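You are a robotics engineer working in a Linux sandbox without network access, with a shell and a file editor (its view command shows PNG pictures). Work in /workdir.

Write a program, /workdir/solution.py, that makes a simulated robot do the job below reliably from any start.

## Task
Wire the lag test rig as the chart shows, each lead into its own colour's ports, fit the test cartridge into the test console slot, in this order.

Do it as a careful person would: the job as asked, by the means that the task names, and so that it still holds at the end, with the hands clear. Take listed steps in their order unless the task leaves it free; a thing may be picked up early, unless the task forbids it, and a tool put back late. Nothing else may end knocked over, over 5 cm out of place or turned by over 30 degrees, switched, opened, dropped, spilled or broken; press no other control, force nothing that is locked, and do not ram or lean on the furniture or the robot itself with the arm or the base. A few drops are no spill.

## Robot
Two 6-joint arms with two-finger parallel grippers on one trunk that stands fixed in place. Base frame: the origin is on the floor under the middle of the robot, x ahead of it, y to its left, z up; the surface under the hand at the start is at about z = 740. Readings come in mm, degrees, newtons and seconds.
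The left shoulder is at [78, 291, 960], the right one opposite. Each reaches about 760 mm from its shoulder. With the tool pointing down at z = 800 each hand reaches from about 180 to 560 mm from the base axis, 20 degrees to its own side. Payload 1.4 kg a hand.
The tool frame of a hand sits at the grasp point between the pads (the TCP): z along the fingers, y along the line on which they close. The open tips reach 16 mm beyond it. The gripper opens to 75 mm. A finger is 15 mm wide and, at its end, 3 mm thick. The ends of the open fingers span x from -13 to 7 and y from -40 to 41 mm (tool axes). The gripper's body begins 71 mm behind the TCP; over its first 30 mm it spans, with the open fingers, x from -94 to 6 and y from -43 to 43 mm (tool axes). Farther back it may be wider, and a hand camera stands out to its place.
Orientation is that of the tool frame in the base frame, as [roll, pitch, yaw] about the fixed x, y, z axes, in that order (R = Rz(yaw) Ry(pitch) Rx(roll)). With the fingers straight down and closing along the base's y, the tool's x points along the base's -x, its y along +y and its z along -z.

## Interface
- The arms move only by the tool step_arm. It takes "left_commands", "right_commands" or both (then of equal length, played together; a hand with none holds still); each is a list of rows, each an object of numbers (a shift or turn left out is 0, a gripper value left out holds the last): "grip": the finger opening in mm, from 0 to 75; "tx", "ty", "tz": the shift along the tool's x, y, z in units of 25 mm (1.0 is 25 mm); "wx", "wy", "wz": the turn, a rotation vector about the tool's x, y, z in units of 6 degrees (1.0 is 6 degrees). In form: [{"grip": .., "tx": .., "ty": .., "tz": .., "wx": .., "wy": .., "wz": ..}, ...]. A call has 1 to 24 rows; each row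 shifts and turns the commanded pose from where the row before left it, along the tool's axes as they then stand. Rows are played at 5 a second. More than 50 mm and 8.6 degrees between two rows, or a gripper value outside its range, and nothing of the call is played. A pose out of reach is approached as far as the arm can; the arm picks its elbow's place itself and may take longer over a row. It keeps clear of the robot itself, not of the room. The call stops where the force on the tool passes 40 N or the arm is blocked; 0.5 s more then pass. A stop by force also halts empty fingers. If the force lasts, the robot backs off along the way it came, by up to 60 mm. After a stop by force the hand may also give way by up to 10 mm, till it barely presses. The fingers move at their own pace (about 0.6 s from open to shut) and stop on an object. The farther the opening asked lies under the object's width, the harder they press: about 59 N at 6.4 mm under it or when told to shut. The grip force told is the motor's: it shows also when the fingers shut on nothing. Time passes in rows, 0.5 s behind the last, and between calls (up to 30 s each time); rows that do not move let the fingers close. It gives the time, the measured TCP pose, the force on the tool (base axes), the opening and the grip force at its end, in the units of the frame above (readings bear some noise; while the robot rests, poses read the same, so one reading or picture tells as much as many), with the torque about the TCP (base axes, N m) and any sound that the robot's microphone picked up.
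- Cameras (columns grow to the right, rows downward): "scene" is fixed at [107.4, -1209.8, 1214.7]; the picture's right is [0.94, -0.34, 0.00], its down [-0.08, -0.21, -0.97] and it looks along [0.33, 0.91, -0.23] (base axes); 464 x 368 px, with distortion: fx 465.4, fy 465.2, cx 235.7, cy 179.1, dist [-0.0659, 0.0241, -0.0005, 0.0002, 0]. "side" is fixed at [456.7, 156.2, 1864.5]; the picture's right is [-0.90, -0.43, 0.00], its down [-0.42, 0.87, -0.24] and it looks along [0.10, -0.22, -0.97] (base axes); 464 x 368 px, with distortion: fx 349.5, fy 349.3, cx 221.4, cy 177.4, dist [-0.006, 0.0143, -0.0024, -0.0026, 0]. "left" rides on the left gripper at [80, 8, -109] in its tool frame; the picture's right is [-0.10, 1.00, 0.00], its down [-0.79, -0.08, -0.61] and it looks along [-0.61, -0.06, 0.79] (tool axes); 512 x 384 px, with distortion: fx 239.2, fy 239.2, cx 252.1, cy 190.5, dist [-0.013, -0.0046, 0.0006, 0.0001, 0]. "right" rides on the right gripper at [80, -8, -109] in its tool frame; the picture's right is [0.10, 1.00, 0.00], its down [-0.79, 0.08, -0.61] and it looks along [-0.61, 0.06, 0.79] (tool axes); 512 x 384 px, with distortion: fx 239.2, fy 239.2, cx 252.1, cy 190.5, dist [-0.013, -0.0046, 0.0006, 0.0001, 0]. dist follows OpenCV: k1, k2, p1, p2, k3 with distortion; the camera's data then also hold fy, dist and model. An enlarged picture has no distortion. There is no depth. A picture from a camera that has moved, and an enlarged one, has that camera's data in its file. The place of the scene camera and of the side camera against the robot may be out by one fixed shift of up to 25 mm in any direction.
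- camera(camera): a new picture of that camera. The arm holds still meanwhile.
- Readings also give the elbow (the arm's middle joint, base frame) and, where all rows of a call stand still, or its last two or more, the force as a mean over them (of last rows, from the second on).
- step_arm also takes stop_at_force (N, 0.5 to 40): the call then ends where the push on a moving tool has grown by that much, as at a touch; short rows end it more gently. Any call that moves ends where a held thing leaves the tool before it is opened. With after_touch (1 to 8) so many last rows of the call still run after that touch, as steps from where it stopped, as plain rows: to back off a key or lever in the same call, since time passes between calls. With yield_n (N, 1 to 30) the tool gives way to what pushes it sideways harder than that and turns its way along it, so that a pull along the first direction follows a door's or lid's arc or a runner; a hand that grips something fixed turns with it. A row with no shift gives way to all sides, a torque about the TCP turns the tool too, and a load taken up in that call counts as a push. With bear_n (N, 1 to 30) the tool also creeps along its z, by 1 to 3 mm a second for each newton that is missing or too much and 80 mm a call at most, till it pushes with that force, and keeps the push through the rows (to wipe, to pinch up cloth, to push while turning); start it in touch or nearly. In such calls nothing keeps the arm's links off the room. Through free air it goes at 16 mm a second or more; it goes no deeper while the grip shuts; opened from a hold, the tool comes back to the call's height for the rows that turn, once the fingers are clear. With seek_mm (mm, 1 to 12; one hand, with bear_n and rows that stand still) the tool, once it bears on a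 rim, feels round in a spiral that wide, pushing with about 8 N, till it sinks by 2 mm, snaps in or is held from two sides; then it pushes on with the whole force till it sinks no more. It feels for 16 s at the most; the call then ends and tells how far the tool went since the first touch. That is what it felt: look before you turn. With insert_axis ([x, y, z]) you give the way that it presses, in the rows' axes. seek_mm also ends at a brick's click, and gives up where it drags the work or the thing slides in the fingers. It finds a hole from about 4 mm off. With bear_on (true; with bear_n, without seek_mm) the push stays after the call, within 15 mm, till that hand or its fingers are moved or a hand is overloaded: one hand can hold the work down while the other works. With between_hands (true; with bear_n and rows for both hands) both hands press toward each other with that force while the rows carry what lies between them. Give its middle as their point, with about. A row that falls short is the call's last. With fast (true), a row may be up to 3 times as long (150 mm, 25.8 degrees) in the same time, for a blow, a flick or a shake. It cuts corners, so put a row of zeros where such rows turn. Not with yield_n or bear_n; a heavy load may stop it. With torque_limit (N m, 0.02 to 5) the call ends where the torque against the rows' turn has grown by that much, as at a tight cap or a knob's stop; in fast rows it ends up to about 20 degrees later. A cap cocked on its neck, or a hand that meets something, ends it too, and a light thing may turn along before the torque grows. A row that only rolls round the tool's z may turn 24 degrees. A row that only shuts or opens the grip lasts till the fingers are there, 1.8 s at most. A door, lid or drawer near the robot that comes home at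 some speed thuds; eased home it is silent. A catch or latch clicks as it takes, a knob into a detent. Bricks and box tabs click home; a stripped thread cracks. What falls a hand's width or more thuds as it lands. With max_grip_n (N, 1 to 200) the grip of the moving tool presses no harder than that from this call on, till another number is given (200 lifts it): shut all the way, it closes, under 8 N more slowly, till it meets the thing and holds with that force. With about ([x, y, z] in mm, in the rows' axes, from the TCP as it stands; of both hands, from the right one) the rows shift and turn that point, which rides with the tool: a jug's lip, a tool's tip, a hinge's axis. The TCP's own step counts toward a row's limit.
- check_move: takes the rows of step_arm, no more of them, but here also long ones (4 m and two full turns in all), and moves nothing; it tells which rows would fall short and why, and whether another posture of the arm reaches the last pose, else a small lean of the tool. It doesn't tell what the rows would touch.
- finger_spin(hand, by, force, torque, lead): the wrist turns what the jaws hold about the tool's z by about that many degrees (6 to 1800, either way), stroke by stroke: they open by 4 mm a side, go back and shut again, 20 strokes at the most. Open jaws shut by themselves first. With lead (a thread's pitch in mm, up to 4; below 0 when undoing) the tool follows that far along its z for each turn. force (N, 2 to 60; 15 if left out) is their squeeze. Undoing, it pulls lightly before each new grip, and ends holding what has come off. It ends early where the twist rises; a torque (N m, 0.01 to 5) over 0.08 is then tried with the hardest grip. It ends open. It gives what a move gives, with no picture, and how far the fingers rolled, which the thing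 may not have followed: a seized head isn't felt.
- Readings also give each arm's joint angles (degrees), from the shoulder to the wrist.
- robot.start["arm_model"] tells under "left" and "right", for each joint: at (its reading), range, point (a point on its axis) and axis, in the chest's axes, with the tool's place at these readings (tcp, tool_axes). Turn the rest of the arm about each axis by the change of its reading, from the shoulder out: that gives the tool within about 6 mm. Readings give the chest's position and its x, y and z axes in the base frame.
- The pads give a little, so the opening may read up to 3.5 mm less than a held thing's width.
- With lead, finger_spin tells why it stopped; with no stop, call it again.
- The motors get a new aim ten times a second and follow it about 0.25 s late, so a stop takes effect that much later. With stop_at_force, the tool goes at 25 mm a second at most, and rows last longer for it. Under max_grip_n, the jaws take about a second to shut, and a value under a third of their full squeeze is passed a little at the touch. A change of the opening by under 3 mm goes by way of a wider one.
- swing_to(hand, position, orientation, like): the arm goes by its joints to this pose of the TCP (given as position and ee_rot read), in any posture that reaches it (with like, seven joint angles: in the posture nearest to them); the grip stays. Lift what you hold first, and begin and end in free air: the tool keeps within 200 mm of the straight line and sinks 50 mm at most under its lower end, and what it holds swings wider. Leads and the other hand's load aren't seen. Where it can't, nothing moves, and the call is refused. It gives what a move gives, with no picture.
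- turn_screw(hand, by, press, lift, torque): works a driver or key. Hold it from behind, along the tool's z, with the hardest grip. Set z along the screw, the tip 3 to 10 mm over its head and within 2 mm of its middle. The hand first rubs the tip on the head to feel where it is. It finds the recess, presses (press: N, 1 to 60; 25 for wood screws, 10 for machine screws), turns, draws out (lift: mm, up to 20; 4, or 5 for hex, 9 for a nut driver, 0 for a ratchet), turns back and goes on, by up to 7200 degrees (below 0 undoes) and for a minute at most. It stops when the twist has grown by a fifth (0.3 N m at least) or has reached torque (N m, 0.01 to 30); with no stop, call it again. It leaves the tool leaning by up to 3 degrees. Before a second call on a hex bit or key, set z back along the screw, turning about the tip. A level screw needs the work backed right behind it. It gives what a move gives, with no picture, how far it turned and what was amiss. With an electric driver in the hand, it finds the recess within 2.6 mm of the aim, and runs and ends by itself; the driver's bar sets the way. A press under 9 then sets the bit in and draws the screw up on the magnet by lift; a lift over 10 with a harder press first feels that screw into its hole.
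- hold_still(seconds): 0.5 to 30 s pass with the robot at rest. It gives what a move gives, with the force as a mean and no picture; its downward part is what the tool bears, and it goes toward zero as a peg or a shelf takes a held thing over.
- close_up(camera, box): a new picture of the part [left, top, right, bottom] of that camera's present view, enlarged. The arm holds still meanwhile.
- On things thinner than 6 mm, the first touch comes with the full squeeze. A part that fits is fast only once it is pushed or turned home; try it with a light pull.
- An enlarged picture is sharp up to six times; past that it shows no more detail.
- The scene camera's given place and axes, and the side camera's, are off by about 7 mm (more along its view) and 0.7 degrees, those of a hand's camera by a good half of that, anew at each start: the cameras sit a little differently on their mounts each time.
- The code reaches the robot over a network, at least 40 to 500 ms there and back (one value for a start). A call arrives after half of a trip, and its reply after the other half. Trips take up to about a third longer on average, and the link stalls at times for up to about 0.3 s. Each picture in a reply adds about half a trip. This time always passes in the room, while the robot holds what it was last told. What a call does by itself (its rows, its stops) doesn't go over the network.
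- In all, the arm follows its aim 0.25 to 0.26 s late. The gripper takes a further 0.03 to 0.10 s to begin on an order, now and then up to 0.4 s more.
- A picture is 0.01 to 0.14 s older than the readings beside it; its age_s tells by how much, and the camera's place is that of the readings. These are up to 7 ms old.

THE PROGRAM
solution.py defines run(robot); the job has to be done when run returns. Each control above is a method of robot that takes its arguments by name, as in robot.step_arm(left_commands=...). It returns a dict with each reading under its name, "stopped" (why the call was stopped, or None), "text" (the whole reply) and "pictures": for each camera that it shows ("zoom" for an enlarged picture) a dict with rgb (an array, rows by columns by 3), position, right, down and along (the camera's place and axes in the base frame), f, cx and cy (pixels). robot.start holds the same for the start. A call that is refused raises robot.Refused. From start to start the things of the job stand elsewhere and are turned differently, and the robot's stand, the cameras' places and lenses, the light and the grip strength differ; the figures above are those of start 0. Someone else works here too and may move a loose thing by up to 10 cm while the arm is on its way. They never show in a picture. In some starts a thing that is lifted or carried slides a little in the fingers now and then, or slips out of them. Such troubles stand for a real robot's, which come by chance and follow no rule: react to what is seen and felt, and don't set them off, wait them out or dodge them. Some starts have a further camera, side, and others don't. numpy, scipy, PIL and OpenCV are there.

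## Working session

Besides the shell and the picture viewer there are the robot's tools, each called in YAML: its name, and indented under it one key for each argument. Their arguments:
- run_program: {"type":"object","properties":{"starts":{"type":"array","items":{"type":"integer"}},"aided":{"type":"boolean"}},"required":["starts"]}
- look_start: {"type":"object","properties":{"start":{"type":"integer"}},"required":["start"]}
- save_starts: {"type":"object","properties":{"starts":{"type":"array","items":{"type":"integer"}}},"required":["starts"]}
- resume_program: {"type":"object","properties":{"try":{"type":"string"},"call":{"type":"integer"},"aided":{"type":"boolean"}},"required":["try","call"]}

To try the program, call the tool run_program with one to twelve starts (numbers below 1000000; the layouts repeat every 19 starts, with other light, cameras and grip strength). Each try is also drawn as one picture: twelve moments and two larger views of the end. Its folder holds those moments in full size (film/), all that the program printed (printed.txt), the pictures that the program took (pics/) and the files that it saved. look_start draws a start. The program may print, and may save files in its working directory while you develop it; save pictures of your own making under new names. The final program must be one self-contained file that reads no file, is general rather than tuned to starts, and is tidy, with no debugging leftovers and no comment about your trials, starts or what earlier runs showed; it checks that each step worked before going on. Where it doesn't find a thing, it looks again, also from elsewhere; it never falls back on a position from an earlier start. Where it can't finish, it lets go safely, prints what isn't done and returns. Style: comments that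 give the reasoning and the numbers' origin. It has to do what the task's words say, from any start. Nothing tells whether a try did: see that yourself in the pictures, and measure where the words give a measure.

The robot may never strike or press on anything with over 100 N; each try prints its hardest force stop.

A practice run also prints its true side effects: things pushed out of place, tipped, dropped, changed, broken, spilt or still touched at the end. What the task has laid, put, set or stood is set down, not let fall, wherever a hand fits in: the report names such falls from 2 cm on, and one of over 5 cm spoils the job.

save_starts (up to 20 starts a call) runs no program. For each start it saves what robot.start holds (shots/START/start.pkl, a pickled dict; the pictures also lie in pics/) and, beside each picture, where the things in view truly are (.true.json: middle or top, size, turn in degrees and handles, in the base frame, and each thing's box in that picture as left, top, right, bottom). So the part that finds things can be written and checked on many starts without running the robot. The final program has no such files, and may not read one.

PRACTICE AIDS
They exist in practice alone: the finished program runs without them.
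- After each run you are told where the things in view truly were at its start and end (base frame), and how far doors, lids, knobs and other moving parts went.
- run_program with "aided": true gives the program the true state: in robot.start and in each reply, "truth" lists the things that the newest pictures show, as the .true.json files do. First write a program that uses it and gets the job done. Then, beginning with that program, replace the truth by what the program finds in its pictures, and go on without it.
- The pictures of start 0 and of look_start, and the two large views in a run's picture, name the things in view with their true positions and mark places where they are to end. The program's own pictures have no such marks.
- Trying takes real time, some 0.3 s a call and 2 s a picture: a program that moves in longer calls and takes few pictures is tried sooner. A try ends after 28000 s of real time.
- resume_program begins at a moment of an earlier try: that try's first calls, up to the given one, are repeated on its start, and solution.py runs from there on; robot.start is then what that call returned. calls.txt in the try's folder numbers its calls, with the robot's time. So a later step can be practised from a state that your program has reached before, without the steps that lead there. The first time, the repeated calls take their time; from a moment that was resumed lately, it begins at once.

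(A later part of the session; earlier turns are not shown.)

```bash
cd /workdir && cat src/p_wire.py
```

```text
# --------------------------------------------------------------------------------------- wiring
WIGGLE, NOD = np.array([0, 0, 0, 0, 2.5, 0]), np.array([0, 0.8, 0, 0, 0, 0])     # about friction's size
LIGHT_TOUCH = np.array([0, 0, 0, -2.2, 0, 0])   # the wrist's pitch alone then presses with 1 N
MOST_LEAD = 138.0           # a command 150 mm from the hand stops the arm as blocked
HOME = 11.5                 # a pin is 14 mm deep when home, and 9.5 at most before the port's catch


class Wiring:
    def __init__(self, place):
        self.place, self.rig = place, place.rig
        self.loose = {colour: [] for colour in COLOURS}     # where the loose plugs were last seen
        self.covers = collections.Counter()                 # (upper, lower): a loose lead on another
        self.lost = set()                                   # leads that were looked for in vain
        self.made_way = set()                               # ports before which room has been made
        self.missed_at = np.zeros(3)                        # where a plug last failed to show from close by
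        self.tried = collections.defaultdict(list)          # by port: the grasps at its plug so far

    # ---- finding
    def open_ports(self, colour):
        return [index for index in ports_of(colour) if index not in self.place.plugged]

    def take_stock(self, arm):
        """Note the plugs in that arm's half of the bench, and the leads that lie on or by them."""
        for y in (110, -90):
            point = self.rig.world([-125, self.place.middle(arm) + arm.sign * y, 0])
            self.place.face(arm, point, 320)
            scene = Scene(self.place, point, [self.place.zoom(arm, point, 2)])
            for colour in COLOURS:
                for plug in scene.loose_plugs(colour)[:2]:
                    if len(self.loose[colour]) < 2 and all(norm(plug[:2] - known[:2]) > 12 for known in self.loose[colour]):
                        self.loose[colour].append(plug)
                        near = plug[:3] + patch(range(0, 42, 2), range(-14, 15)) @ rot(plug[3] * Z).T
                        for other in set(COLOURS) - {colour}:
                            self.covers[other, colour] += 10 * (scene.shows(other, near[None]) > 0.3).mean()

    def pairs(self, colour):
        """The lead's loose plugs, each with its port: the left one goes left, so as not to twist it."""
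        plugs, ports = self.loose[colour], self.open_ports(colour)
        if len(plugs) == 2:
            left = rot(90 * Z) @ (level(plugs[0][3]) + level(plugs[1][3]) + 0.5 * X)
            return list(zip(sorted(plugs, key=lambda plug: -plug[:3] @ left), ports))
        return [(plug, min(ports, key=lambda index: norm(self.rig.port(index) - plug[:3]))) for plug in plugs if ports]

    def order(self):
        """The order of leads in which the wired ones are least in the way of the rest."""
        def hinders(first, later):
            # A wired lead is a U, 185 mm deep, whose bend stays near where it lay.
            ends = np.array([-PORTS[index][1] for index in ports_of(first)])
            bends = [self.rig.local(plug[:3] - 160 * level(plug[3]))[1] for plug in self.loose[first]]
            bend = np.clip(np.mean(bends + [ends.mean()]), ends[1] - 20, ends[0] + 20)
            xs, cost = np.linspace(-185, 0, 60), self.covers[later, first]
            for end, (plug, index) in itertools.product(ends, self.pairs(later)):
                ys = end + (bend - end) * ramp(xs, -40, -185) ** 1.6
                at, tail = (self.rig.local(plug[:3] - back * level(plug[3])) for back in (0, 90))
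                cost += (1 + ramp(at[0], -110, -50)) / (1 + (np.hypot(xs - at[0], ys - at[1]).min() / 20) ** 3)
                # Worst is a plug that has to be carried over a cable that its own passes under.
                sides = np.array([point[1] - np.interp(point[0], xs, ys) for point in (at, tail)])
                sides *= np.sign(-PORTS[index][1] - end)
                cost += 3 * ramp(sides[0], 10, -10) * ramp(sides[1], -20, 10) * ramp(at[0], -190, -160)
            return cost

        cost = {pair: hinders(*pair) for pair in itertools.permutations(COLOURS, 2)}
        return min(itertools.permutations(COLOURS),
                   key=lambda order: sum(map(cost.get, itertools.combinations(order, 2))))

    def locate(self, colour):
        """Look for the lead's loose plugs: where they were, at its ports, then ever farther off."""
        before_ports = self.rig.world([-100, -np.mean([PORTS[i][1] for i in ports_of(colour)]), PLUG_RADIUS])
        known, count = self.loose[colour], len(self.open_ports(colour))
        points = [np.r_[np.mean(known, 0)[:2], before_ports[2]]] if known else []
        for point in points + [before_ports + [x, y, 0] for x, y in [(20, 0), (-110, 0), (-30, -150), (-30, 150)]]:
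            for _ in range(2):
                point = self.rig.world(np.clip(self.rig.local(point), [-240, -720, 0], [-60, 10, PLUG_RADIUS]))
                scene = self.place.look_around(point)
                plugs = scene.loose_plugs(colour)[:count]
                if not plugs or norm(np.mean(plugs, 0)[:2] - point[:2]) < 70:
                    break
                point = np.mean(plugs, 0)[:3]
            if plugs:
                # A plug that is hidden just now is taken to lie where it did.
                known = sorted(known, key=lambda old: -norm(old[:3] - plugs[0][:3]))
                self.loose[colour] = (plugs + known * (len(known) == 2))[:count]
                near = [plug for other in COLOURS for plug in self.loose[other]
                        if scene.shows(other, plug[None, None, :3]) > 0.3]
                return [LeadEnd(self.place, scene, colour, plug, near) for plug in plugs]
        self.lost.add(colour)
        raise Failed(f"no loose {colour} plug is to be seen")

    def choose(self, colour):
        """Which plug goes next, into which port, and by which grasp."""
        ends, choices = self.locate(colour), []
        pairs = self.pairs(colour)
        for end, (k, (plug, index)) in itertools.product(ends, enumerate(pairs)):
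            grasp = end.best_grasp(index, self.tried[index]) if plug is end.plug else None
            if grasp:
                # The other plug stays put only if this one goes away from it; else it is pushed to the fronts.
                apart = (1 - 2 * k) * (self.rig.port(index) - pairs[k - 1][0][:3])[1]
                choices.append((grasp.cost + 1.5 * ramp(apart, 150, -20), end, index, grasp))
        if not choices:
            raise Failed(f"neither hand gets at the {colour} plug")
        return min(choices, key=lambda choice: choice[0])[1:]

    # ---- picking up and laying down
    def lower(self, grasp, target):
        """Line the fingers up over the target, then go straight down."""
        arm, point = grasp.arm, grasp.point
        weights = np.diag([0.5, 1, 0.15]) @ rot((90 - heading(grasp.axes[:, 1])) * Z)
        arm.settle(point, np.r_[target[:2], arm.where(point)[2]], grasp.axes, 1.0, weights, 4)
        arm.shift((target - arm.where(point)) * Z, step=6, rest=3)
        if (arm.where(point) - target)[2] > 3:  # the soft wrist gives way to a mere brush with a cable
            log("short", weights @ (arm.where(point) - target) / [0.5, 1, 0.15])  # DEV
            arm.shift(target - arm.where(point), step=2, rest=3)
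        log("down", weights @ (arm.where(point) - target) / [0.5, 1, 0.15])  # DEV

    def pick(self, end, index, grasp):
        arm, point, axes, plug = grasp.arm, grasp.point, grasp.axes, end.plug
        self.tried[index].append(grasp)
        log("PLUG", end.colour, arm.side, self.rig.local(plug[:3]), plug[3:], "cost", grasp.cost, grasp.direct, grasp.back, grasp.opening, None if grasp.entry is None else (grasp.entry - grasp.target) @ axes[:, 1])  # DEV
        height = max(grasp.target[2] + 20, end.top(grasp.target[None], 45) + 15)
        self.place.travel(arm, putting(point, np.r_[grasp.target[:2], height], axes), grip=grasp.opening)
        # A last look from close by: is it still there, and how far to the side?
        picture = self.place.zoom(arm, plug[:3], 4)
        fit = Fit([(picture, picture.clear(1))], lying, plug_outline, plug, [3, 3, 2, 5, 4], 4)
        shift = (fit.values[:3] - plug[:3]) @ rot(plug[3] * Z)
        log("hover", shift, fit.values[3] - plug[3], fit.share(), len(fit.parts))  # DEV
        # If the look round has twice found it here, other leads merely hide it from this side.
        if len(fit.parts) > 60 and (fit.share() < 0.45 or norm(shift) > 9) and norm(plug[:3] - self.missed_at) > 6:
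            self.missed_at = plug[:3]
            raise Failed(f"the {end.colour} plug no longer shows where it lay")
        aside = (fit.values[:3] - plug[:3]) * (fit.share() > 0.55 and norm(shift) < 9)
        # Too low a grasp does no harm; from too high a one the round body slips out.
        aside[2] = max(aside[2] - 1.5, self.rig.bench + PLUG_RADIUS - grasp.target[2])
        if grasp.entry is not None:
            arm.move(putting(point, np.r_[grasp.entry[:2], height] + aside, axes), grip=1, step=8)
            self.lower(grasp, grasp.entry + aside)
            arm.move(putting(point, np.r_[grasp.target[:2], grasp.entry[2]] + aside, axes), step=5, rest=1)
            arm.grip(grasp.opening)
            self.place.zoom(arm, grasp.target, 3)  # DEV
        self.lower(grasp, grasp.target + aside - 0.5 * Z)
        if grasp.width < 8 and grasp.target[2] < self.rig.bench + 9:    # a thin cable is taken off the bench itself
            arm.ease_to(arm.pressing(FINGERTIP, -3 * Z, 2, 1), rest=2)
            log("pressed", arm.where(point) - grasp.target - aside)  # DEV
            self.place.zoom(arm, grasp.target, 4)  # DEV
        arm.grip(0)
        log("closed", arm.gap)  # DEV
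        # The pads give: the opening reads 10 on a plug, 2 on a cable, and 13 on a plug and another's pin.
        if not 0.4 < arm.gap < grasp.width + 0.5:
            raise Failed(f"the fingers have shut beside the {end.colour} lead, or on more than it")

    def lift(self, end, grasp, goal):
        """Draw the plug out from under other leads, and raise it over all that lies on its way."""
        way_out = end.way_out(grasp)
        top = end.top(np.linspace(grasp.target, goal, 12), 45)
        rise = np.clip(top + 22, self.rig.bench + 36, self.rig.bench + 80) - grasp.target[2]
        log("lift", way_out, rise)  # DEV
        grasp.arm.shift(4 * Z, way_out + 5 * Z, way_out + max(rise, 8) * Z, step=12)

    def lay_anew(self, end, index, grasp):
        """Put the lifted plug on a free spot, from where it can be taken directly."""
        spot, (p, r) = end.free_spot(index, grasp)
        log("lay anew", self.rig.local(spot[:3]), spot[3])  # DEV
        grasp.arm.move((np.r_[p[:2], grasp.arm.pose()[0][2]], r), (p + 13 * Z, r), step=14, rest=1)
        grasp.arm.move((p + Z, r), step=3)
        end.plug[:4] = spot
        self.place.let_go(grasp.arm)

    def make_way(self, colour):
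        """Lay back the other leads' plugs that lie right before this lead's ports."""
        for index, other in itertools.product(self.open_ports(colour), COLOURS):
            def in_the_way(plug):
                return norm((plug[:2] - self.rig.port(index)[:2]) / [85, 26]) < 1

            if other != colour and (index, other) not in self.made_way and any(map(in_the_way, self.loose[other])):
                self.made_way.add((index, other))
                log("MAKE WAY", index, other)  # DEV
                for end in [end for end in self.locate(other) if in_the_way(end.plug)][:1]:
                    goal = next(port for plug, port in self.pairs(other) if plug is end.plug)
                    grasp = end.best_grasp(goal)
                    if grasp:
                        self.pick(end, goal, grasp)
                        self.lift(end, grasp, grasp.target - 60 * X)
                        self.lay_anew(end, goal, grasp)
                        self.tried[goal].clear()

    # ---- the plug in the fingers
    def pin_picture(self, arm, hold):
        tip, axes = in_hand(hold)
        picture = self.place.zoom(arm, arm.where(tip - 8 * axes[:, 0]), 5)
        picture.gap = 2 * PLUG_RADIUS           # the pads give, so the opening reads too small
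        return picture

    def measure_hold(self, picture, hold, reach=3.0):
        """How the plug lies in the fingers; if it isn't as expected, it may have slid or turned."""
        view = [(picture, picture.clear(0.4))]
        fit = Fit(view, held, plug_outline, hold, [4, 0.7, 3, 2, 8], reach)
        if fit.share() < 0.72:
            fit = max([fit] + [Fit(view, held, plug_outline, [hold[0] + x, 0, z, 0, rise], [4, 0.7, 3, 2, 8], 3)
                               for x in (-6, 0, 6) for z in (-3, 2) for rise in (-12, 0, 12)], key=Fit.share)
        log("hold", fit.values, fit.share(), fit.share(PIN))  # DEV
        return fit.values if fit.share() > 0.55 else None

    def snagged(self, picture, colour, hold):
        """Whether another lead shows on the held plug's body; it would be dragged and kinked."""
        tip, axes = held(picture, hold)
        body, nose = (picture.cover([tip + np.vstack([5.6 * CIRCLE - back * X for back in (18, rear)]) @ axes.T], 0)
                      * picture.clear(0.5) > 0 for rear in (38, 20))
        rgb = cv2.GaussianBlur(self.rig.balanced(picture), (0, 0), 3)
        shares = [(hue_strength(rgb, hue)[body] > 0.4).mean() for other, hue in HUES.items() if other != colour]
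        if colour in HUES:                      # black and white have no hue, but nor has the gloss on its nose
            shares.append((hue_strength(rgb, HUES[colour])[body & ~nose] < 0.12).mean() - 0.05)
        log("snag", max(shares))  # DEV
        return max(shares) > 0.15

    # ---- plugging in
    def depth(self, arm, index, tip):
        return (arm.where(tip) - self.rig.port(index)) @ self.rig.axes[:, 0]

    def aim(self, arm, index, hold):
        """From one picture: the hold, the tip's place from the hole's middle, and, supposing that
        the pin's round end rests on the front, how far off the hole it does."""
        picture, inward = self.pin_picture(arm, hold), self.rig.axes[:, 0]
        seen = self.measure_hold(picture, hold, 1.5)
        if seen is None:
            raise Failed("the plug does not show between the fingers")
        # Against the port's rings the pin's end is uncertain, so only a real slide is taken over.
        hold = seen if norm(in_hand(seen)[0] - in_hand(hold)[0]) > 1.2 else hold
        tip, axes = held(picture, hold)
        hole = self.rig.fit_ring(picture, index, picture.clear(0.3, plug_pieces(tip, axes)), 3.5)
        log("  noring" if hole is None else "  ring ok", lvl=2)  # DEV
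        hole = self.rig.port(index) if hole is None else hole
        ray = tip - 1.6 * axes[:, 0] - picture.eye
        resting = picture.eye + ray * ((hole - picture.eye) @ inward - 1.6) / (ray @ inward)
        return hold, tip - hole, resting + 1.6 * inward - hole

    def touch(self, arm, index, hold):
        """Line the pin up and swing it onto the hole by the wrist's pitch alone; returns the hold.

        With all other joints stuck in their friction, this swing is exact and meets the front softly.
        It raises the plug's nose by 3 degrees, so the plug starts that much nose down.
        """
        tip, inward = in_hand(hold)[0], self.rig.axes[:, 0]
        axes = rot(3 * self.rig.axes[:, 1]) @ self.place.home_pose(index, hold)[1]
        lever = -arm.jacobian(arm.q, tip)[:3, 3]
        swing = unit(lever)
        start = -0.1 * inward - 7 * swing + 0.3 * Z
        arm.move(putting(tip, self.rig.port(index) + start, axes), step=7, rest=3)
        hold, offset, _ = self.aim(arm, index, hold)
        tip = in_hand(hold)[0]
        hole = arm.where(tip) - offset
        arm.settle(tip, hole + start, arm.pose()[1], 0.8, np.eye(3) - 0.85 * np.outer(swing, swing), 6)
        angle = ((hole - arm.where(tip)) @ swing + 1) / norm(lever)
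        step = LIGHT_TOUCH - angle * np.eye(6)[3]
        arm.play([arm.at_rest + share * step for share in (0.5, 0.75, 1)], rest=1)
        return hold

    def push_home(self, arm, index, tip):
        """Press harder and harder, shaking the joints out of their friction, till the port snaps."""
        arm.heard = ""
        for force in (8, 11, 13, 15, 17, 19, 21, 23):
            command = arm.pressing(tip, force * self.rig.axes[:, 0], 3, 1)
            excess = max(1, norm(arm.forward(command)[0] - arm.forward(arm.q)[0]) / MOST_LEAD)
            command = arm.q + (command - arm.q) / excess
            arm.ease_to(command, [command + NOD, command - np.roll(NOD, 1), command])
            log("push", force, (arm.where(tip) - self.rig.port(index)) @ self.rig.axes, arm.heard)  # DEV
            if "snap" in arm.heard or self.depth(arm, index, tip) < 2.5 or excess > 1.15:
                break
        depth = PIN_LENGTH if "snap" in arm.heard else min(self.depth(arm, index, tip), HOME - 1)
        if depth > 5:
            self.place.plugged[index] = depth
            arm.ease_to(arm.at_rest)
            self.place.let_go(arm)

    def plug_in(self, arm, index, hold):
        before, axes = self.place.home_pose(index, hold, -18)
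        arm.move((np.r_[before[:2], max(before[2], arm.pose()[0][2])], axes), step=20, rest=1)
        for _ in range(5):
            hold = self.touch(arm, index, hold)
            for _ in range(3):
                # The hole's chamfer takes the pin from 2 mm off; a sideways wiggle widens that.
                tip = in_hand(hold)[0]
                command = arm.pressing(tip, 4.5 * self.rig.axes[:, 0])
                arm.ease_to(command, [command + side * WIGGLE + nod * NOD for side in (1, -1) for nod in (0, 1)]
                            + [command])
                log("feel", (arm.where(tip) - self.rig.port(index)) @ self.rig.axes)  # DEV
                if self.depth(arm, index, tip) > 1:
                    self.push_home(arm, index, tip)
                if index in self.place.plugged:
                    return
                arm.ease_to(arm.at_rest + LIGHT_TOUCH)
                hold, offset, miss = self.aim(arm, index, hold)
                log("MISS", offset @ self.rig.axes, miss @ self.rig.axes)  # DEV
                if norm(miss) > 3:              # outside the raised rim, over which it won't slide
                    break
                # Slide the pin along the front, by elbow and wrist, till it drops into the hole.
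                step = np.zeros(6)
                step[2:5] = np.linalg.lstsq(arm.jacobian(arm.q, in_hand(hold)[0])[:3, 2:5], -miss, rcond=0.05)[0]
                step *= abs(step) > [9, 9, 0.2, 0, 0.1, 9]
                command = arm.at_rest + LIGHT_TOUCH + np.sign(step) * [0, 0, 1.1, 0, 1.4, 0]
                arm.play([command + step / 2, command + step], rest=1)
            arm.ease_to(arm.at_rest - LIGHT_TOUCH)
            arm.move(self.place.home_pose(index, hold, -20), step=10)
        raise Failed("the pin does not find its hole")

    def next_plug(self, colour):
        """Take one loose plug of that lead and plug it in, or lay it where that can be done."""
        end, index, grasp = self.choose(colour)
        log("PORT", index)  # DEV
        arm, hold = grasp.arm, np.array([grasp.back - HOLD_AT, 0, 0, 0, 0])
        self.pick(end, index, grasp)
        self.lift(end, grasp, self.rig.port(index) - 40 * X)
        picture = self.pin_picture(arm, hold)
        hold = self.measure_hold(picture, hold) if grasp.direct else None
        if hold is not None and self.snagged(picture, colour, hold):
            raise Failed("another lead has come up with the plug")
        if hold is None or not self.place.serves(arm, index, hold) or self.place.room(*self.place.home_pose(index, hold), 12) < 0.5:
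            return self.lay_anew(end, index, grasp)
        self.plug_in(arm, index, hold)
        self.loose[colour] = [other for other in self.loose[colour] if other is not end.plug]
        if self.place.plugged[index] < HOME:
            self.check([index])

    def check(self, indices):
        """See which of these ports hold their plug, and push home any plug that sticks halfway."""
        scene = self.place.look_around(np.mean([self.rig.port(index) for index in indices], 0) - 45 * X)
        for index in indices:
            depth = scene.depth_in(index)
            log("CHECK", index, depth)  # DEV
            # The pictures give the depth to a millimetre; in doubt it counts whether the port snapped.
            limit = HOME - 1 if self.place.plugged.pop(index, 0) > HOME else HOME + 1
            if depth is not None:
                self.place.plugged[index] = PIN_LENGTH if depth > limit else min(depth, HOME - 1)
        for index in indices:
            depth = self.place.plugged.get(index, HOME)
            if depth < HOME:
                # With the hand lying flatter the soft wrist has a shorter lever, and presses harder.
                tip = self.rig.port(index) + depth * self.rig.axes[:, 0]
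                end = LeadEnd(self.place, scene, PORTS[index][0], np.r_[tip - HOLD_AT * self.rig.axes[:, 0], self.rig.pose[3], 0])
                grasp = end.best_grasp(index, (), (31, 34), [(44, 0, 0), (36, 0, 0.1), (PITCH, 0, 0.2)])
                if grasp:
                    self.pick(end, index, grasp)
                    p, r = grasp.arm.pose()
                    self.push_home(grasp.arm, index, (tip - p) @ r)
                    if grasp.arm.squeezing:
                        raise Failed("the plug does not go farther in")

    def missing(self):
        return [index for index in range(len(PORTS)) if self.place.plugged.get(index, 0) < HOME]

    def wire_all(self):
        order = self.order()
        log("ORDER", order, [len(v) for v in self.loose.values()])  # DEV
        for _ in range(3):
            self.lost.clear()
            for colour in order:
                for _ in range(7):
                    if self.open_ports(colour) and colour not in self.lost:
                        ckpt(self, colour)  # DEV
                        self.place.attempt(self.make_way, colour)
                        self.place.attempt(self.next_plug, colour)
            for group in (range(10, 14), range(7, 10), range(4, 7), range(4)):
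                ckpt(self, None)  # DEV
                self.place.attempt(self.check, group)
            if not self.missing():
                return
```

```bash
cd /workdir && cat src/h_scene.py src/n_grasp.py
```

```text
# ------------------------------------------------------------------ the leads in three dimensions
class Scene:
    """The leads about a point, from pictures of one hand's camera taken from different places.

    The leads are stiff: wired ones hang in the air, and so may a loose plug. One picture will do
    only while everything still lies on the bench.
    """

    def __init__(self, place, centre, pictures):
        self.plugged, self.centre, self.pictures = place.plugged, centre, pictures
        self.rig = rig = place.rig
        self.maps, self.bare = [], []           # by picture and colour: where it is, and surely is not
        rings = [rig.port(index) + 10 * CIRCLE for index in range(len(PORTS))]
        for picture in pictures:
            rig.align(picture, self.plugged)
            maps, clear = colour_maps(rig.balanced(picture), picture.focal[0] / 250), picture.clear(2)
            # The rings would pass for leads, and so would the dark or pale fronts for black or white.
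            tops, fronts = (1 - picture.cover(rings + [rig.world(box_corners((-2, -690, z), (200, 50, 70)))], 0)
                            for z in (48, 0))
            seen = {colour: clear * (tops if colour in HUES else fronts) for colour in COLOURS}
            self.maps.append({colour: maps[colour] * seen[colour] for colour in COLOURS})
            free = 1 - np.max(list(self.maps[-1].values()), 0)
            self.bare.append({colour: free * seen[colour] for colour in COLOURS})

    def shows(self, colour, points):
        """For a two-dimensional array of points: 1 where all pictures show that colour, -1 where none can."""
        return np.mean([picture.sample(picture.project(points), maps[colour] - bare[colour])
                        for picture, maps, bare in zip(self.pictures, self.maps, self.bare)], 0)

    def views(self, colour):
        """The pictures, each with a mask of what is not hidden by the fingers or another lead."""
        return [(picture, picture.clear(1) * (np.max([maps[c] for c in HUES if c != colour], 0) < 0.9))
                for picture, maps in zip(self.pictures, self.maps)]

    def loose_plugs(self, colour):
        """The plugs of that colour that are in no port, surest first."""
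        rig, heights, found = self.rig, np.arange(0, 66, 1.5), []
        along = rig.local(self.centre)[1] + np.arange(-230, 230, 1.5)
        region = rig.world(grid(PLUG_RADIUS * Z, X, np.arange(-340, 30, 1.5), Y, along[along > -PORTS[-1][1] - 150]))
        spread = [4, 4, 4, 8, 12] if len(self.pictures) > 1 else [4, 4, 1.5, 6, 3]
        wired = [piece for index in ports_of(colour) if index in self.plugged
                 for piece in plug_pieces(rig.port(index) + self.plugged[index] * X, rig.axes)]

        def body(plug):
            return plug[:3] + patch(range(20, 41, 4), (-4, 0, 4)) @ plug_axes(*plug[3:]).T

        for picture, maps in zip(self.pictures, self.maps):
            own = maps[colour] * (1 - picture.cover(wired, 2 * picture.scale(self.centre)))
            for score, plug in find_plugs(picture, own, maps["yellow"], region):
                # Slide it up the line of sight till the other pictures show it too.
                ray = (picture.eye - plug[:3]) / (picture.eye - plug[:3])[2]
                agreed = self.shows(colour, body(plug) + heights[:, None, None] * ray).mean(1)
                plug[:3] += heights[(agreed - heights / 300).argmax()] * ray
                if agreed.max() > 0.2 and all(sure < 2.2 or norm(plug[:3] - other[:3]) > 9 for sure, other in found):
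                    fit = Fit(self.views(colour), lying, plug_outline, plug, spread, 3)
                    score += fit.share() + self.shows(colour, body(fit.values)[None]).mean() / 2
                    log("  plug", colour, rig.local(fit.values[:3]), fit.values[3:], score, fit.share(), lvl=2)  # DEV
                    # Plugs score 2.4, or 1.8 under other leads; bundles of cable 1.6 at most.
                    if score > 1.7 and fit.share() > 0.55 and not self.in_a_port(fit.values):
                        found.append((score, fit.values))
        plugs = [plug for _, plug in sorted(found, key=lambda item: -item[0])]
        return [plug for k, plug in enumerate(plugs)
                if all(norm((plug[:3] - other[:3]) @ plug_axes(*other[3:]) / [30, 9, 15]) > 1 for other in plugs[:k])]

    def in_a_port(self, plug):
        return any(norm((plug[:3] - self.rig.port(index) + 20 * X) / [12, 4, 5]) < 1 for index in range(len(PORTS)))

    def depth_in(self, index):
        """How deep a plug's pin is in that port; None if no plug of its colour shows there."""
        def place(_, values):
            return self.rig.port(index) + self.rig.axes @ values, self.rig.axes

        def edges(picture, tip, axes):
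            points, normals, parts = plug_outline(picture, tip, axes)
            return points[parts >= BODY], normals[parts >= BODY], parts[parts >= BODY]

        colour = PORTS[index][0]
        fit = max((Fit(self.views(colour), place, edges, [depth, 0, 0], [4, 0.7, 0.5], 2.5)
                   for depth in (PIN_LENGTH, 10, 6)), key=Fit.share)
        rear = self.rig.port(index) + grid(fit.values, -X, np.arange(30.0, 51), Y, np.array([-1.5, 1.5]))
        log("  port", index, fit.values, fit.share(), self.shows(colour, rear).mean(), lvl=2)  # DEV
        # A plug scores 1 or more, an empty port 0.4 at most.
        return fit.values[0] if fit.share() + self.shows(colour, rear).mean() / 2 > 0.72 else None

    def cables(self):
        """Points on all leads but for the wired plugs, and each one's colour.

        A point belongs to a lead if all three pictures show its colour there, or two do and it is
        hidden in the third. On each of the first picture's lines of sight the best match is taken.
        """
        x, y, _ = self.rig.local(self.centre)
        plan = grid(y * Y, X, np.arange(x - 130, min(x + 140, 0), 2), Y, np.arange(-160.0, 160, 2))
        feet, heights, eye = self.rig.world(plan.reshape(-1, 1, 3)), np.arange(1.5, 66, 1.5), self.pictures[0].eye
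        points = feet + heights[:, None] * (eye - feet) / (eye[2] - self.rig.bench)
        pixels, found = [picture.project(points) for picture in self.pictures], []
        for colour in COLOURS:
            match = -heights / 300              # in doubt, a cable lies low
            for picture, maps, bare, at in zip(self.pictures, self.maps, self.bare, pixels):
                own = sum(share * cv2.GaussianBlur(maps[colour], (0, 0), blur * picture.scale(self.centre))
                          for share, blur in ((0.85, 1.0), (0.3, 4.0)))
                match = match + np.maximum(picture.sample(at, own), 0.45 * (1 - picture.sample(at, bare[colour])))
            best = points[range(len(points)), match.argmax(1)][match.max(1) > 2.1]
            for index in set(ports_of(colour)) & set(self.plugged):
                best = best[np.any(abs(best - self.rig.port(index))[:, :2] > [40, 14], axis=1)]
            found.append(best)
        return np.vstack(found), np.repeat(COLOURS, list(map(len, found)))


def trace(plug, cable):
    """A lead's middle line, by the millimetre from the plug's tip back, given points of its cable."""
    tip, axes = lying(None, plug)
    line, way = list(tip - np.arange(52)[:, None] * axes[:, 0]), -axes[:, 0]
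    while len(line) < 120:
        end = line[-1] + 4 * way
        near = cable[norm((cable - end) * [1, 1, 0.6]) < 4.5]
        step = unit((near.mean(0) + end) / 2 - line[-1]) if len(near) else way
        line += list(line[-1] + np.arange(1, 5)[:, None] * step)
        way = unit(way + step)
    return np.array(line)


# ------------------------------------------------------------------------------ planning a grasp
CABLE_RADIUS = 2.5
# back: how far behind the pin's tip; point (tool frame) goes on target; entry: where the shut
# fingers go down first, to part the raised cables; direct: the plug can be put in from this hold.
Grasp = collections.namedtuple("Grasp", "cost arm back point target axes width opening entry direct")


def worst(values):
    """The third largest value, so that a stray point or two don't count."""
    return np.sort(np.r_[0, 0, 0, values])[-3]


class LeadEnd:
    """One plug with the first stretch of its cable, and everything else that lies around it."""

    def __init__(self, place, scene, colour, plug, loose=()):
        self.place, self.rig, self.colour, self.plug = place, place.rig, colour, plug
        points, colours = scene.cables
        self.line = trace(plug, points[colours == colour])
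        for other in loose:                     # their pins have no colour to be found by
            pin = other[:3] + patch(range(18), (-1, 1)) @ plug_axes(*other[3:]).T
            points, colours = np.vstack([points, pin]), np.r_[colours, ["metal"] * len(pin)]
        distance, back = cKDTree(self.line * [1, 1, 0.5]).query(points * [1, 1, 0.5])
        own = (distance < np.where(back < 52, 7.5, 4)) & ((colours == colour) | (back < 19) & (distance < 4.5))
        self.others, self.colours = points[~own], colours[~own]
        for index in place.plugged:
            if norm(self.rig.port(index) - self.line[7]) > 12:
                self.others = np.vstack([self.others, place.plugged_line(index)])
                self.colours = np.r_[self.colours, [PORTS[index][0]] * len(place.plugged_line(index))]

    def top(self, points, within):
        """The height of the highest other cable near these points, or the bench's."""
        return self.rig.bench + worst(self.others[plan_distance(self.others, points) < within, 2] - self.rig.bench)

    def crowding(self, target, yaw, pitch, top, opening):
        """What other cables cost a grasp of something whose top is that far over target, and its entry.

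        Low ones must lie outside the open fingers. Raised ones can be pushed aside, the less easily
        the nearer they are to their ports.
        """
        ahead, aside, up = ((self.others - target) @ rot(yaw * Z)).T
        height, (rear, front) = up + PLUG_RADIUS, np.tan(np.radians([pitch, 41 - pitch]))
        swept = (height > 0.5) & (ahead > -8 - rear * height) & (ahead < 11 + front * height) & (abs(aside) < 45)
        outside = opening / 2 + 3 + 0.15 * height + 1
        cost, high = 3 * worst(ramp(outside - abs(aside), -2, 3)[swept & (up < top + 3.5)]), swept & (up >= top + 3.5)
        if not worst((outside + 3 - abs(aside))[high]):
            return cost, None
        entries, aside = np.arange(-26, 27, 2.0)[:, None], aside[high]
        pushed = np.maximum(outside[high] - np.sign(aside - entries) * aside, 0)
        stiffness = 1 + 4 * ramp(self.rig.local(self.others[high])[:, 0], -70, -35)
        costs = [3 * worst(ramp(abs(aside - entry), 10, 4.5)) + worst(push * stiffness) / 50 + abs(entry[0]) / 200
                 for entry, push in zip(entries, pushed)]
        entry = entries[np.argmin(costs)] * level(yaw + 90) + (top + 1.5 + PLUG_RADIUS) * Z
        return cost + min(costs), target + entry

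    def winding(self, back, index):
        """The cost of carrying the plug over a wired cable that it passes under close behind the fingers."""
        distance, along = cKDTree(self.line[:, :2]).query(self.others[:, :2])
        over = (distance < 3) & (along > back) & (self.others[:, 2] > self.line[along, 2] + 2)
        costs = []
        for point, colour, at in zip(self.others[over], self.colours[over], along[over]):
            ports = [self.rig.port(i) for i in ports_of(colour) if i in self.place.plugged]
            if ports:
                across = np.cross(Z, min(ports, key=lambda port: norm(port - point)) - point)
                sides = (np.array([self.line[back], self.rig.port(index)]) - point) @ unit(across)
                costs.append(ramp(-sides[0] * np.sign(sides[1]), -2, 4) * ramp(at - back, 110, 30))
        return 1.5 * worst(costs)

    def grasps(self, index, backs, postures, tried):
        """The grasps at those places behind the tip, for either arm, with what they cost so far."""
        able = {arm: self.place.serves(arm, index) for arm in self.rig.arms}
        for back in backs:
            spot, yaw = self.line[back], heading(self.line[back - 6] - self.line[back + 6])
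            radius = np.interp(back - 7, [37.4, 41.5, 51.4], [PLUG_RADIUS, 4.3, CABLE_RADIUS])
            base = self.winding(back, index) + 0.012 * abs(back - HOLD_AT)
            for (left, right), (pitch, turn, extra) in itertools.product([(4, 4), (1.7, 4), (4, 1.7), (2, 2)], postures):
                target = np.r_[spot[:2], max(spot[2], self.rig.bench + PLUG_RADIUS)] + (left - right) / 2 * level(yaw + 90)
                opening, fits = 2 * radius + left + right, not extra and 29 <= back <= 40
                pitch += fits * np.clip(self.plug[4] - np.clip(self.plug[4], -2, 2), -25, 12)
                cost, entry = self.crowding(target, yaw + turn, pitch, spot[2] + radius - target[2], opening)
                # Leaning fingers get at a thin cable with one corner only.
                cost += base + extra + 0.06 * (8 - left - right) + 0.02 * (pitch - 5) * (radius < 4)
                for arm in self.rig.arms:
                    direct, far = fits and able[arm], arm is not self.place.nearer(self.rig.port(index))
                    stale = sum(0.45 * ramp(abs(back - old.back), 14, 2) + 0.1 * (old.arm is arm)
                                for old in tried if old.direct == direct)
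                    yield Grasp(cost + stale + 0.9 * (not direct) + 0.1 * far, arm, back, pads(pitch), target,
                                hand_axes(pitch, yaw + turn), 2 * radius, opening, entry, direct)

    def best_grasp(self, index, tried=(), backs=(31, 34, 29, 37, 40, 24, 46, 60, 70, 80, 90, 100),
                   postures=((PITCH, 0, 0), (5, 0, 0.1), (15, 0, 0.1), (40, 0, 0.2), (PITCH, 180, 0.3), (5, 180, 0.3))):
        """The cheapest grasp that is in reach and leaves the hand room; None if there is none.

        A posture is pitch, turn and extra cost. Grasps like those tried before cost more.
        """
        best, reached = None, {}
        for grasp in sorted(self.grasps(index, backs, postures, tried), key=lambda grasp: grasp.cost):
            if best and best.cost <= grasp.cost:
                break
            p, r = putting(grasp.point, grasp.target, grasp.axes)
            key = (grasp.arm, grasp.back, r.tobytes())
            if key not in reached:
                reached[key] = grasp.arm.reaches(p - 4 * X, r) and self.place.room(p, r, 10, index) > 3
            room = self.place.room(p, r, grasp.opening, index) if reached[key] else 0
            if room > 3:
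                grasp = grasp._replace(cost=grasp.cost + 0.6 * ramp(room, 10, 3))
                best = grasp if not best or grasp.cost < best.cost else best
        return best

    def way_out(self, grasp):
        """The level shift that draws the part ahead of the fingers out from under other leads."""
        front, start = self.line[:grasp.back - 8:3], grasp.target if grasp.entry is None else grasp.entry
        above = self.others[self.others[:, 2] > front[:, 2].mean() + 2]
        shifts = grid(0 * X, -X, np.arange(0.0, 90, 6), Y, np.arange(-54.0, 55, 6)).reshape(-1, 3)
        shifts = shifts @ rot(heading(self.line[0] - self.line[grasp.back + 10]) * Z).T
        paths = start + (grasp.target + shifts - start)[:, None] * np.linspace(0, 1, 16)[:, None]
        covered = ramp(plan_distance(front + shifts[:, None], above), 10, 5).max(1)
        hit = ramp(plan_distance(paths, self.others[self.others[:, 2] > grasp.target[2] - 2]), 8, 3).max(1)
        near_fronts = ramp(self.rig.local(front[0] + shifts)[:, 0], -14, -4) + (shifts[:, 0] > 1)
        return shifts[(norm(shifts) / 60 + 2.5 * covered + 1.5 * hit + 3 * near_fronts).argmin()]

    def free_spot(self, index, grasp):
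        """Where to lay the plug so that it can be taken directly, and the hand's pose for that."""
        rig, plug, spots = self.rig, self.plug, []
        other_ports = np.array([-at for other, (_, at) in enumerate(PORTS) if other != index])
        wired_end = [-PORTS[other][1] for other in ports_of(self.colour) if other in self.place.plugged]
        for x, y, share in itertools.product(range(-150, -75, 10), range(-126, 127, 7), (0, 0.5, 1)):
            y += rig.local(plug[:3])[1]
            spot = np.r_[rig.world([x, y, PLUG_RADIUS]), share * wrap(plug[3])]
            cost = (norm(spot[:3] - plug[:3]) + norm(spot[:3] - rig.port(index)) + 2 * abs(spot[3])) / 250
            cost += ramp(abs(other_ports - y).min(), 30, 10) * ramp(x, -120, -70) + 9 * (y > 10)
            # Close beside its wired end, the stiff cable pushes a plug forward again.
            spots.append((cost + sum(ramp(abs(y - end), 150, 50) for end in wired_end), spot))
        bodies = np.array([spot[:3] + patch(range(0, 61, 6), [0]) @ rot(spot[3] * Z).T for _, spot in spots])
        crowded = 2.5 * ramp(plan_distance(bodies, self.others).min(1), 24, 6)
        helpers, options = [arm for arm in rig.arms if self.place.serves(arm, index)], []
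        for cost, spot in sorted(((cost + more, spot) for (cost, spot), more in zip(spots, crowded)), key=lambda s: s[0]):
            if options and cost >= min(option[0] for option in options):
                break
            turn = rot((spot[3] - plug[3]) * Z)
            pose = putting(grasp.point, spot[:3] + turn @ (grasp.target - plug[:3]) * [1, 1, 0], turn @ grasp.axes)
            later = putting(PADS, spot[:3] + 5 * X, hand_axes(PITCH, spot[3]))
            if grasp.arm.reaches(*pose) and self.place.room(*pose, 22) > 8:
                options.append((cost + 3 * (not any(arm.reaches(*later) for arm in helpers)), spot, pose))
        if not options:
            raise Failed(f"there is no room to lay the {self.colour} plug")
        return min(options, key=lambda option: option[0])[1:]
```

```bash
cd /workdir && cat src/r_fit.py src/g_cartridge.py
```

```text
# ------------------------------------------------------------------------- fitting the cartridge
PAD_MIDDLE = np.array([-7.0, 0, 0])             # tool frame; it is put at CARRY_AT on the cartridge
CARRY_AT = (HEIGHT - 12) * Z


def carried(values):
    """Foot and axes, in the tool frame, of a cartridge that is that far off the intended hold."""
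    axes = hand_axes(0).T @ rot(values[3:])
    return PAD_MIDDLE + hand_axes(0).T @ values[:3] - axes @ CARRY_AT, axes


def carried_in(picture, values):
    foot, axes = carried(values)
    return picture.from_tool(foot), picture.tool @ axes


class Fitting:
    """The cartridge's way into the slot. The console is the leftmost casing: this is the left arm's work."""

    def __init__(self, place):
        self.place, self.rig, self.arm = place, place.rig, place.left
        self.hold = np.zeros(6)
        self.spot = None                        # bare bench, where it waits during the wiring
        self.in_slot = self.home = False

    def pose_for(self, foot, axes):
        point, own = carried(self.hold)
        return putting(point, foot, axes @ own.T)

    def foot(self):
        return self.arm.where(carried(self.hold)[0])

    def see_standing(self):
        """With the hand over it, measure where the cartridge stands; returns whether it does."""
        place = self.place
        picture = place.zoom(self.arm, place.cartridge[:3] + 45 * Z, 2.5)
        fit = Fit([(picture, picture.clear(1))], standing, cartridge_outline, place.cartridge, [4, 4, 1, 4], 4)
        log("standing", fit.values - place.cartridge, fit.share())  # DEV
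        if fit.share() > 0.55:
            place.cartridge = fit.values
        return fit.share() > 0.55

    def go_over(self):
        place = self.place
        place.cartridge[3] = (place.cartridge[3] + 120) % 180 - 120     # both faces are alike
        origin, axes = standing(None, place.cartridge)
        place.travel(self.arm, self.pose_for(origin + 45 * Z, axes), grip=50)
        return self.see_standing()

    def see_hold(self, reach=4):
        picture = self.place.zoom(self.arm, self.arm.where(carried(self.hold)[0] + [25, 0, -15]), 3)
        picture.gap = THICKNESS
        view, spread = [(picture, picture.clear(0.5))], [3, 0.4, 1, 0.3, 0.3, 0.3]
        fit = Fit(view, carried_in, cartridge_outline, self.hold, spread, reach)
        log("carried", fit.values, fit.share(), fit.doubt)  # DEV
        if fit.share() < 0.5 or not self.place.has_cartridge(self.arm):
            raise Failed("the cartridge does not show between the fingers")
        self.hold = fit.values
        return picture

    def take(self):
        place, arm = self.place, self.arm
        if place.has_cartridge(arm):
            return
        self.hold = np.zeros(6)
        if place.cartridge is None or not self.go_over():
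            place.find_cartridge()
            if not self.go_over():
                raise Failed("the cartridge no longer shows where it stood")
        origin, axes = standing(None, place.cartridge)
        arm.move(self.pose_for(origin + 32 * Z, axes), self.pose_for(origin, axes), step=8, rest=3)
        arm.settle(PAD_MIDDLE, origin + CARRY_AT, axes @ hand_axes(0), 1.0, np.diag([0.3, 1, 0.2]) @ axes.T, 3)
        arm.play([], grip=THICKNESS + 6, rest=1)
        arm.grip(0)
        p, r = arm.pose()
        self.hold = np.r_[hand_axes(0) @ ((origin + CARRY_AT - p) @ r - PAD_MIDDLE),
                          rotvec(hand_axes(0) @ r.T @ axes)] * [1, 0, 1, 0, 1, 0]
        log("took", arm.gap, self.hold)  # DEV
        if not place.has_cartridge(arm):
            raise Failed("the fingers have not got the cartridge")
        arm.shift(20 * Z, step=8)
        self.see_hold()

    def find_spot(self, plugs):
        """Where the leads of these plugs won't sweep the cartridge over as they are wired: on bare
        bench in the near left corner, or None if it is best off where it stands."""
        place, rig = self.place, self.rig
        # A loose lead reaches 200 mm behind its plugs. It swings sideways, and a little back, as they are turned.
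        leads = np.array([plug[:3] - back * level(plug[3]) for plug in plugs for back in range(-30, 201, 10)]
                         + list(rig.world([[-100, 0, 0], [-50, 0, 0]])))
        swept = np.linspace(leads, leads - np.outer(rig.local(leads)[:, 1] + 110, [0.15, 1, 0]), 25).reshape(-1, 3)
        corner = rig.world([-270, 0, 0])
        place.face(self.arm, corner, 330)
        picture = place.zoom(self.arm, corner, 1.5)
        points = rig.world(grid(0 * X, X, np.arange(-344.0, -150, 2), Y, np.arange(-150.0, 92, 2)))
        bench = colour_maps(rig.balanced(picture), picture.focal[0] / 330)["bench"] * picture.clear(2)
        bench = np.pad(picture.sample(picture.project(points[1:-1, 1:-1]), bench) > 0.5, 1)
        x, y, _ = np.moveaxis(rig.local(points), -1, 0)
        here = place.cartridge[:3] + np.arange(-35, 36)[:, None] * level(place.cartridge[3])
        options = [(plan_distance(here, swept).min(), None)]
        for crosswise in (0, 1):
            bare, clear = (ndimage.minimum_filter1d(distance, int(LENGTH - THICKNESS) // 2, crosswise)
                           for distance in (ndimage.distance_transform_edt(bench, 2), plan_distance(points, swept)))
            merit = np.minimum(clear, 70 - 20 * crosswise) + 1.2 * np.minimum(bare - 28, 0) + (y - x - 280) / 50
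            # Crosswise the hand is 50 mm wider, toward the shelves past the bench's end.
            merit[(bare < 16) | (x > -230) | (y < -70) | (y > 75 - 50 * crosswise)] = -99
            best = np.unravel_index(merit.argmax(), merit.shape)
            spot = np.r_[points[best], rig.pose[3] - 90 * crosswise]
            if self.arm.reaches(*self.pose_for(*standing(None, spot))):
                options.append((merit[best], spot))
            log("aside", x[best], y[best], np.array([o[0] for o in options]))  # DEV
        return max(options, key=lambda option: option[0])[1]

    def stand_aside(self, plugs):
        """Carry the cartridge out of the leads' way, if need be."""
        if self.spot is None:
            self.place.find_cartridge()
            self.spot = self.find_spot(plugs)
        if self.spot is None:
            self.spot = self.place.cartridge
        else:
            self.take()
            self.set_down()

    def set_down(self):
        arm, (origin, axes) = self.arm, standing(None, self.spot)
        over = np.r_[origin[:2], max(self.foot()[2], origin[2] + 20)]
        arm.move(self.pose_for(over, axes), self.pose_for(origin + 12 * Z, axes), step=20)
        self.see_hold()
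        arm.move(self.pose_for(origin - 3 * Z, axes), step=3, rest=3)
        self.place.cartridge = np.r_[self.foot()[:2], self.spot[2:]]
        log("stood", self.foot() - origin)  # DEV
        arm.grip(50)
        arm.shift(48 * Z, step=12, rest=3)
        if not self.see_standing():
            raise Failed("the cartridge does not stand where it was put")

    def off_slot(self):
        """From one picture that shows both: the foot's place from the middle of the slot's mouth."""
        picture = self.see_hold(2)
        foot, axes = carried_in(picture, self.hold)
        view = [(picture, picture.clear(0.7, [foot + CASE @ axes.T]))]
        fit = max((Fit(view, standing, slot_outline, np.r_[self.rig.world(SLOT_AT + x * X), self.rig.pose[3] + 90],
                       [2, 2, 0.5, 0.5], 2.5) for x in (-4, 0, 4)), key=Fit.share)
        log("slot", fit.values[:3] - self.rig.world(SLOT_AT), fit.share(), foot - fit.values[:3] - SLOT_RIM * Z, wrap(heading(axes[:, 0]) - fit.values[3] + 180), self.arm.q)  # DEV
        if fit.share() < 0.45:
            raise Failed("the slot does not show under the cartridge")
        return foot - fit.values[:3] - SLOT_RIM * Z

    def enter(self):
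        """Set the foot into the slot. At the edge of reach the hand has to lean, and the cartridge with it."""
        rig, arm, shoulder = self.rig, self.arm, np.eye(6)[1]
        mouth = rig.world(SLOT_AT + SLOT_RIM * Z)
        for lean in np.arange(4, 16.1, 0.5):
            axes = rig.axes @ rot(-lean * Y) @ rot(-90 * Z)
            if arm.reaches(*self.pose_for(mouth + [4, 0, 8], axes)):
                break
        log("enter", lean)  # DEV
        arm.move(self.pose_for(np.r_[self.foot()[:2], mouth[2] + 15], arm.pose()[1] @ carried(self.hold)[1]),
                 self.pose_for(mouth + [-50, 0, 20], axes), step=25, rest=1)
        for _ in range(5):
            arm.move(self.pose_for(mouth + [3, 0, 10], axes), step=7, rest=3)
            offset = self.off_slot()
            point, mouth = carried(self.hold)[0], self.foot() - offset
            # The shoulder alone swings it down exactly: 14 mm, and 1.5 degrees more to press with 4 N.
            lever = arm.jacobian(arm.q, point)[:3, 1]
            swing = unit(lever)
            arm.settle(point, mouth + X - 9 * swing, self.pose_for(mouth, axes)[1], 0.8,
                       np.eye(3) - 0.8 * np.outer(swing, swing), 6, 0.5)
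            start, lead = arm.at_rest, (FRICTION[1] + 14 / norm(lever) + 1.5) * shoulder
            arm.heard = ""
            arm.play([start + share * lead for share in np.linspace(0.4, 1, 6)], rest=1)
            for size in (1.8, 3.0):
                # The rim's chamfer takes it from 3 mm off, if a dwindling wiggle overcomes the friction.
                arm.play([start + lead + size * (1 - a / 15) * np.array([0, 0, 0, np.cos(a), np.sin(a), np.sin(1.5 * a)])
                          for a in range(16)])
                offset = self.off_slot()
                if offset[2] < -3.5 and norm(offset[:2]) < 2.5:
                    return self.let_in(lean)
            arm.ease_to(start - 2 * shoulder)
        raise Failed("the cartridge does not enter the slot")

    def let_in(self, lean):
        """Loosen the grip while the wrist tips the cartridge upright, so that it slides down the slot."""
        arm = self.arm
        angle = CARRY_AT[2] * np.radians(lean) / norm(arm.jacobian(arm.q)[:3, 3])
        arm.ease_to(arm.at_rest - (angle + FRICTION[3]) * np.eye(6)[3])
        self.in_slot = True
        arm.grip(THICKNESS + 12)
        self.place.zoom(arm, arm.where(carried(self.hold)[0] + [25, 0, -15]), 3)  # DEV
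        self.place.let_go(arm)

    def seat(self):
        """How high the cartridge's foot is over the slot's floor, seen from the front."""
        place, slot = self.place, self.rig.world(SLOT_AT)
        place.face(self.arm, slot + 23 * Z, 230, tilt=58)
        picture = place.zoom(self.arm, slot + 13 * Z, 2.5)
        self.rig.align(picture, place.plugged)
        fit = max((Fit([(picture, picture.clear(1))], lambda _, v: (slot + v[:3], self.rig.axes @ rot(v[3:]) @ rot(90 * Z)),
                       cartridge_outline, [0, 0, z, 0, 0, 0], [0.7, 1, 4, 2, 3, 0.5], 3) for z in (0, 4, 8)), key=Fit.share)
        log("seat", fit.values, fit.share(), fit.doubt)  # DEV
        if fit.share() < 0.5:
            self.in_slot = False
            raise Failed("the cartridge does not show in the slot")
        return fit.values[2]

    def press_home(self):
        """Press on its top with the shut fingers till it snaps in; before that it stands 1.4 mm higher."""
        arm, before = self.arm, self.seat()
        top = self.rig.world(SLOT_AT + (HEIGHT + before) * Z)
        for pitch in range(15, 60, 3):
            over, axes = putting(FINGERTIP, top + 20 * Z, hand_axes(pitch))
            if arm.reaches(over + 10 * X, axes):
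                break
        arm.move((over - 70 * X, axes), (over, axes), grip=1, step=20, rest=3)
        arm.move(putting(FINGERTIP, top, axes), step=5, rest=3)
        for force in (6, 10, 15, 20, 25):
            arm.ease_to(arm.pressing(FINGERTIP, -force * Z, 3, 1), rest=2)
            log("press", pitch, force, arm.where(FINGERTIP) - top, arm.heard, arm.force)  # DEV
            if "snap" in arm.heard and force >= 10:
                break
        arm.ease_to(arm.at_rest)
        arm.shift([-3, 0, 25], [-70, 0, 30], step=12)
        self.home = self.seat() < (2 if "snap" in arm.heard else min(before - 0.9, 1))
        if not self.home:
            raise Failed("the cartridge does not snap in")

    def fit(self):
        if not self.in_slot:
            self.take()
            ckpt(self, None)  # DEV
            self.enter()
        self.press_home()


# ------------------------------------------------------------------------ the cartridge and slot
# The cartridge's frame: origin in the middle of its foot, x along it, z up. Both faces bear a
# label with a row of colour bars, whose hues are listed from left to right.
LENGTH, THICKNESS, HEIGHT = 85.5, 16.0, 66.5
BALL = unit(np.array([v for v in itertools.product((-1.0, 0, 1), repeat=3) if any(v)]))
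HALF = np.array([LENGTH, THICKNESS, HEIGHT]) / 2
CASE = (box_corners(1.5 - HALF, HALF - 1.5)[:, None] + 1.5 * BALL).reshape(-1, 3) + HALF * Z
LABEL = [box_corners((-35.4, -8, 30.5), (35.4, -8.01, 60.9)), box_corners((-23.1, -8, 44.8), (32, -8.01, 58.1))]
BAR_HUES = (54, 180, 125, 305, 0, 232)
BARS = np.array([(-18.5 + 9.18 * k, -8, 51.5) for k in range(6)])
# The slot, in the rig's frame: a collar of four walls, the long ones cut lower but for their ends.
# It leaves the cartridge half a millimetre on each side.
SLOT_AT, SLOT_RIM = np.array([54.0, -18, 54.5]), 16.1
COLLAR_WALLS = [box_corners(*corners) * [end, side, 1] for end in (-1, 1) for side in (-1, 1)
                for corners in ([(0, 8.3, 0), (43.6, 12.3, 13.1)], [(35.2, 8.3, 0), (43.6, 12.3, SLOT_RIM)],
                                [(43.6, 0, 0), (47.6, 8.3, SLOT_RIM)])]


def standing(_, values):
    """Origin and axes from position (3) and heading."""
    return values[:3], rot(values[3] * Z)


def cartridge_outline(picture, origin, axes):
    """The case's outline (part 0), and that of the label if it is turned to the camera (part 1)."""
    side = unit(picture.eye - origin) @ axes[:, 1]
    pieces = [CASE] + [piece * [-np.sign(side), -np.sign(side), 1] for piece in LABEL if abs(side) > 0.2]
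    points, normals, _ = zip(*(outline(picture, [origin + piece @ axes.T]) for piece in pieces))
    parts = np.arange(sum(map(len, points))) >= len(points[0])
    return np.vstack(points), np.vstack(normals), parts


def slot_outline(picture, origin, axes):
    return outline(picture, [origin + wall @ axes.T for wall in COLLAR_WALLS])


def find_label(picture, rgb, bench):
    """Position and heading of a cartridge standing on the bench, told by its bars; or None."""
    bars = [ramp(hue_strength(rgb, hue), 0.2, 0.35) * picture.clear(2) for hue in BAR_HUES]
    region = grid(picture.eye * [1, 1, 0] + (bench + BARS[0, 2]) * Z, X, np.arange(-400.0, 400, 1.5),
                  Y, np.arange(-400.0, 400, 1.5))
    magenta = picture.sample(picture.project(region), bars[3])          # nothing else has this hue
    spots = region[magenta > max(0.4, np.sort(magenta, None)[-2000] - 1e-3)][:9000]
    if not len(spots):
        return None
    yaws = np.arange(-180.0, 180, 3)
    turns = np.array([rot(yaw * Z) for yaw in yaws])
    score = sum(picture.sample(picture.project(spots[:, None] + turns @ (at + shift - BARS[3])), bar)
                for at, bar in zip(BARS, bars) for shift in box_corners((-3, 0, -4), (3, 0, 4))[[0, 1, 4, 5]]) / 24
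    spot, turn = np.unravel_index(score.argmax(), score.shape)
    log("  label", score.max(), lvl=2)  # DEV
    return np.r_[spots[spot] - turns[turn] @ BARS[3], yaws[turn]] if score.max() > 0.55 else None
```

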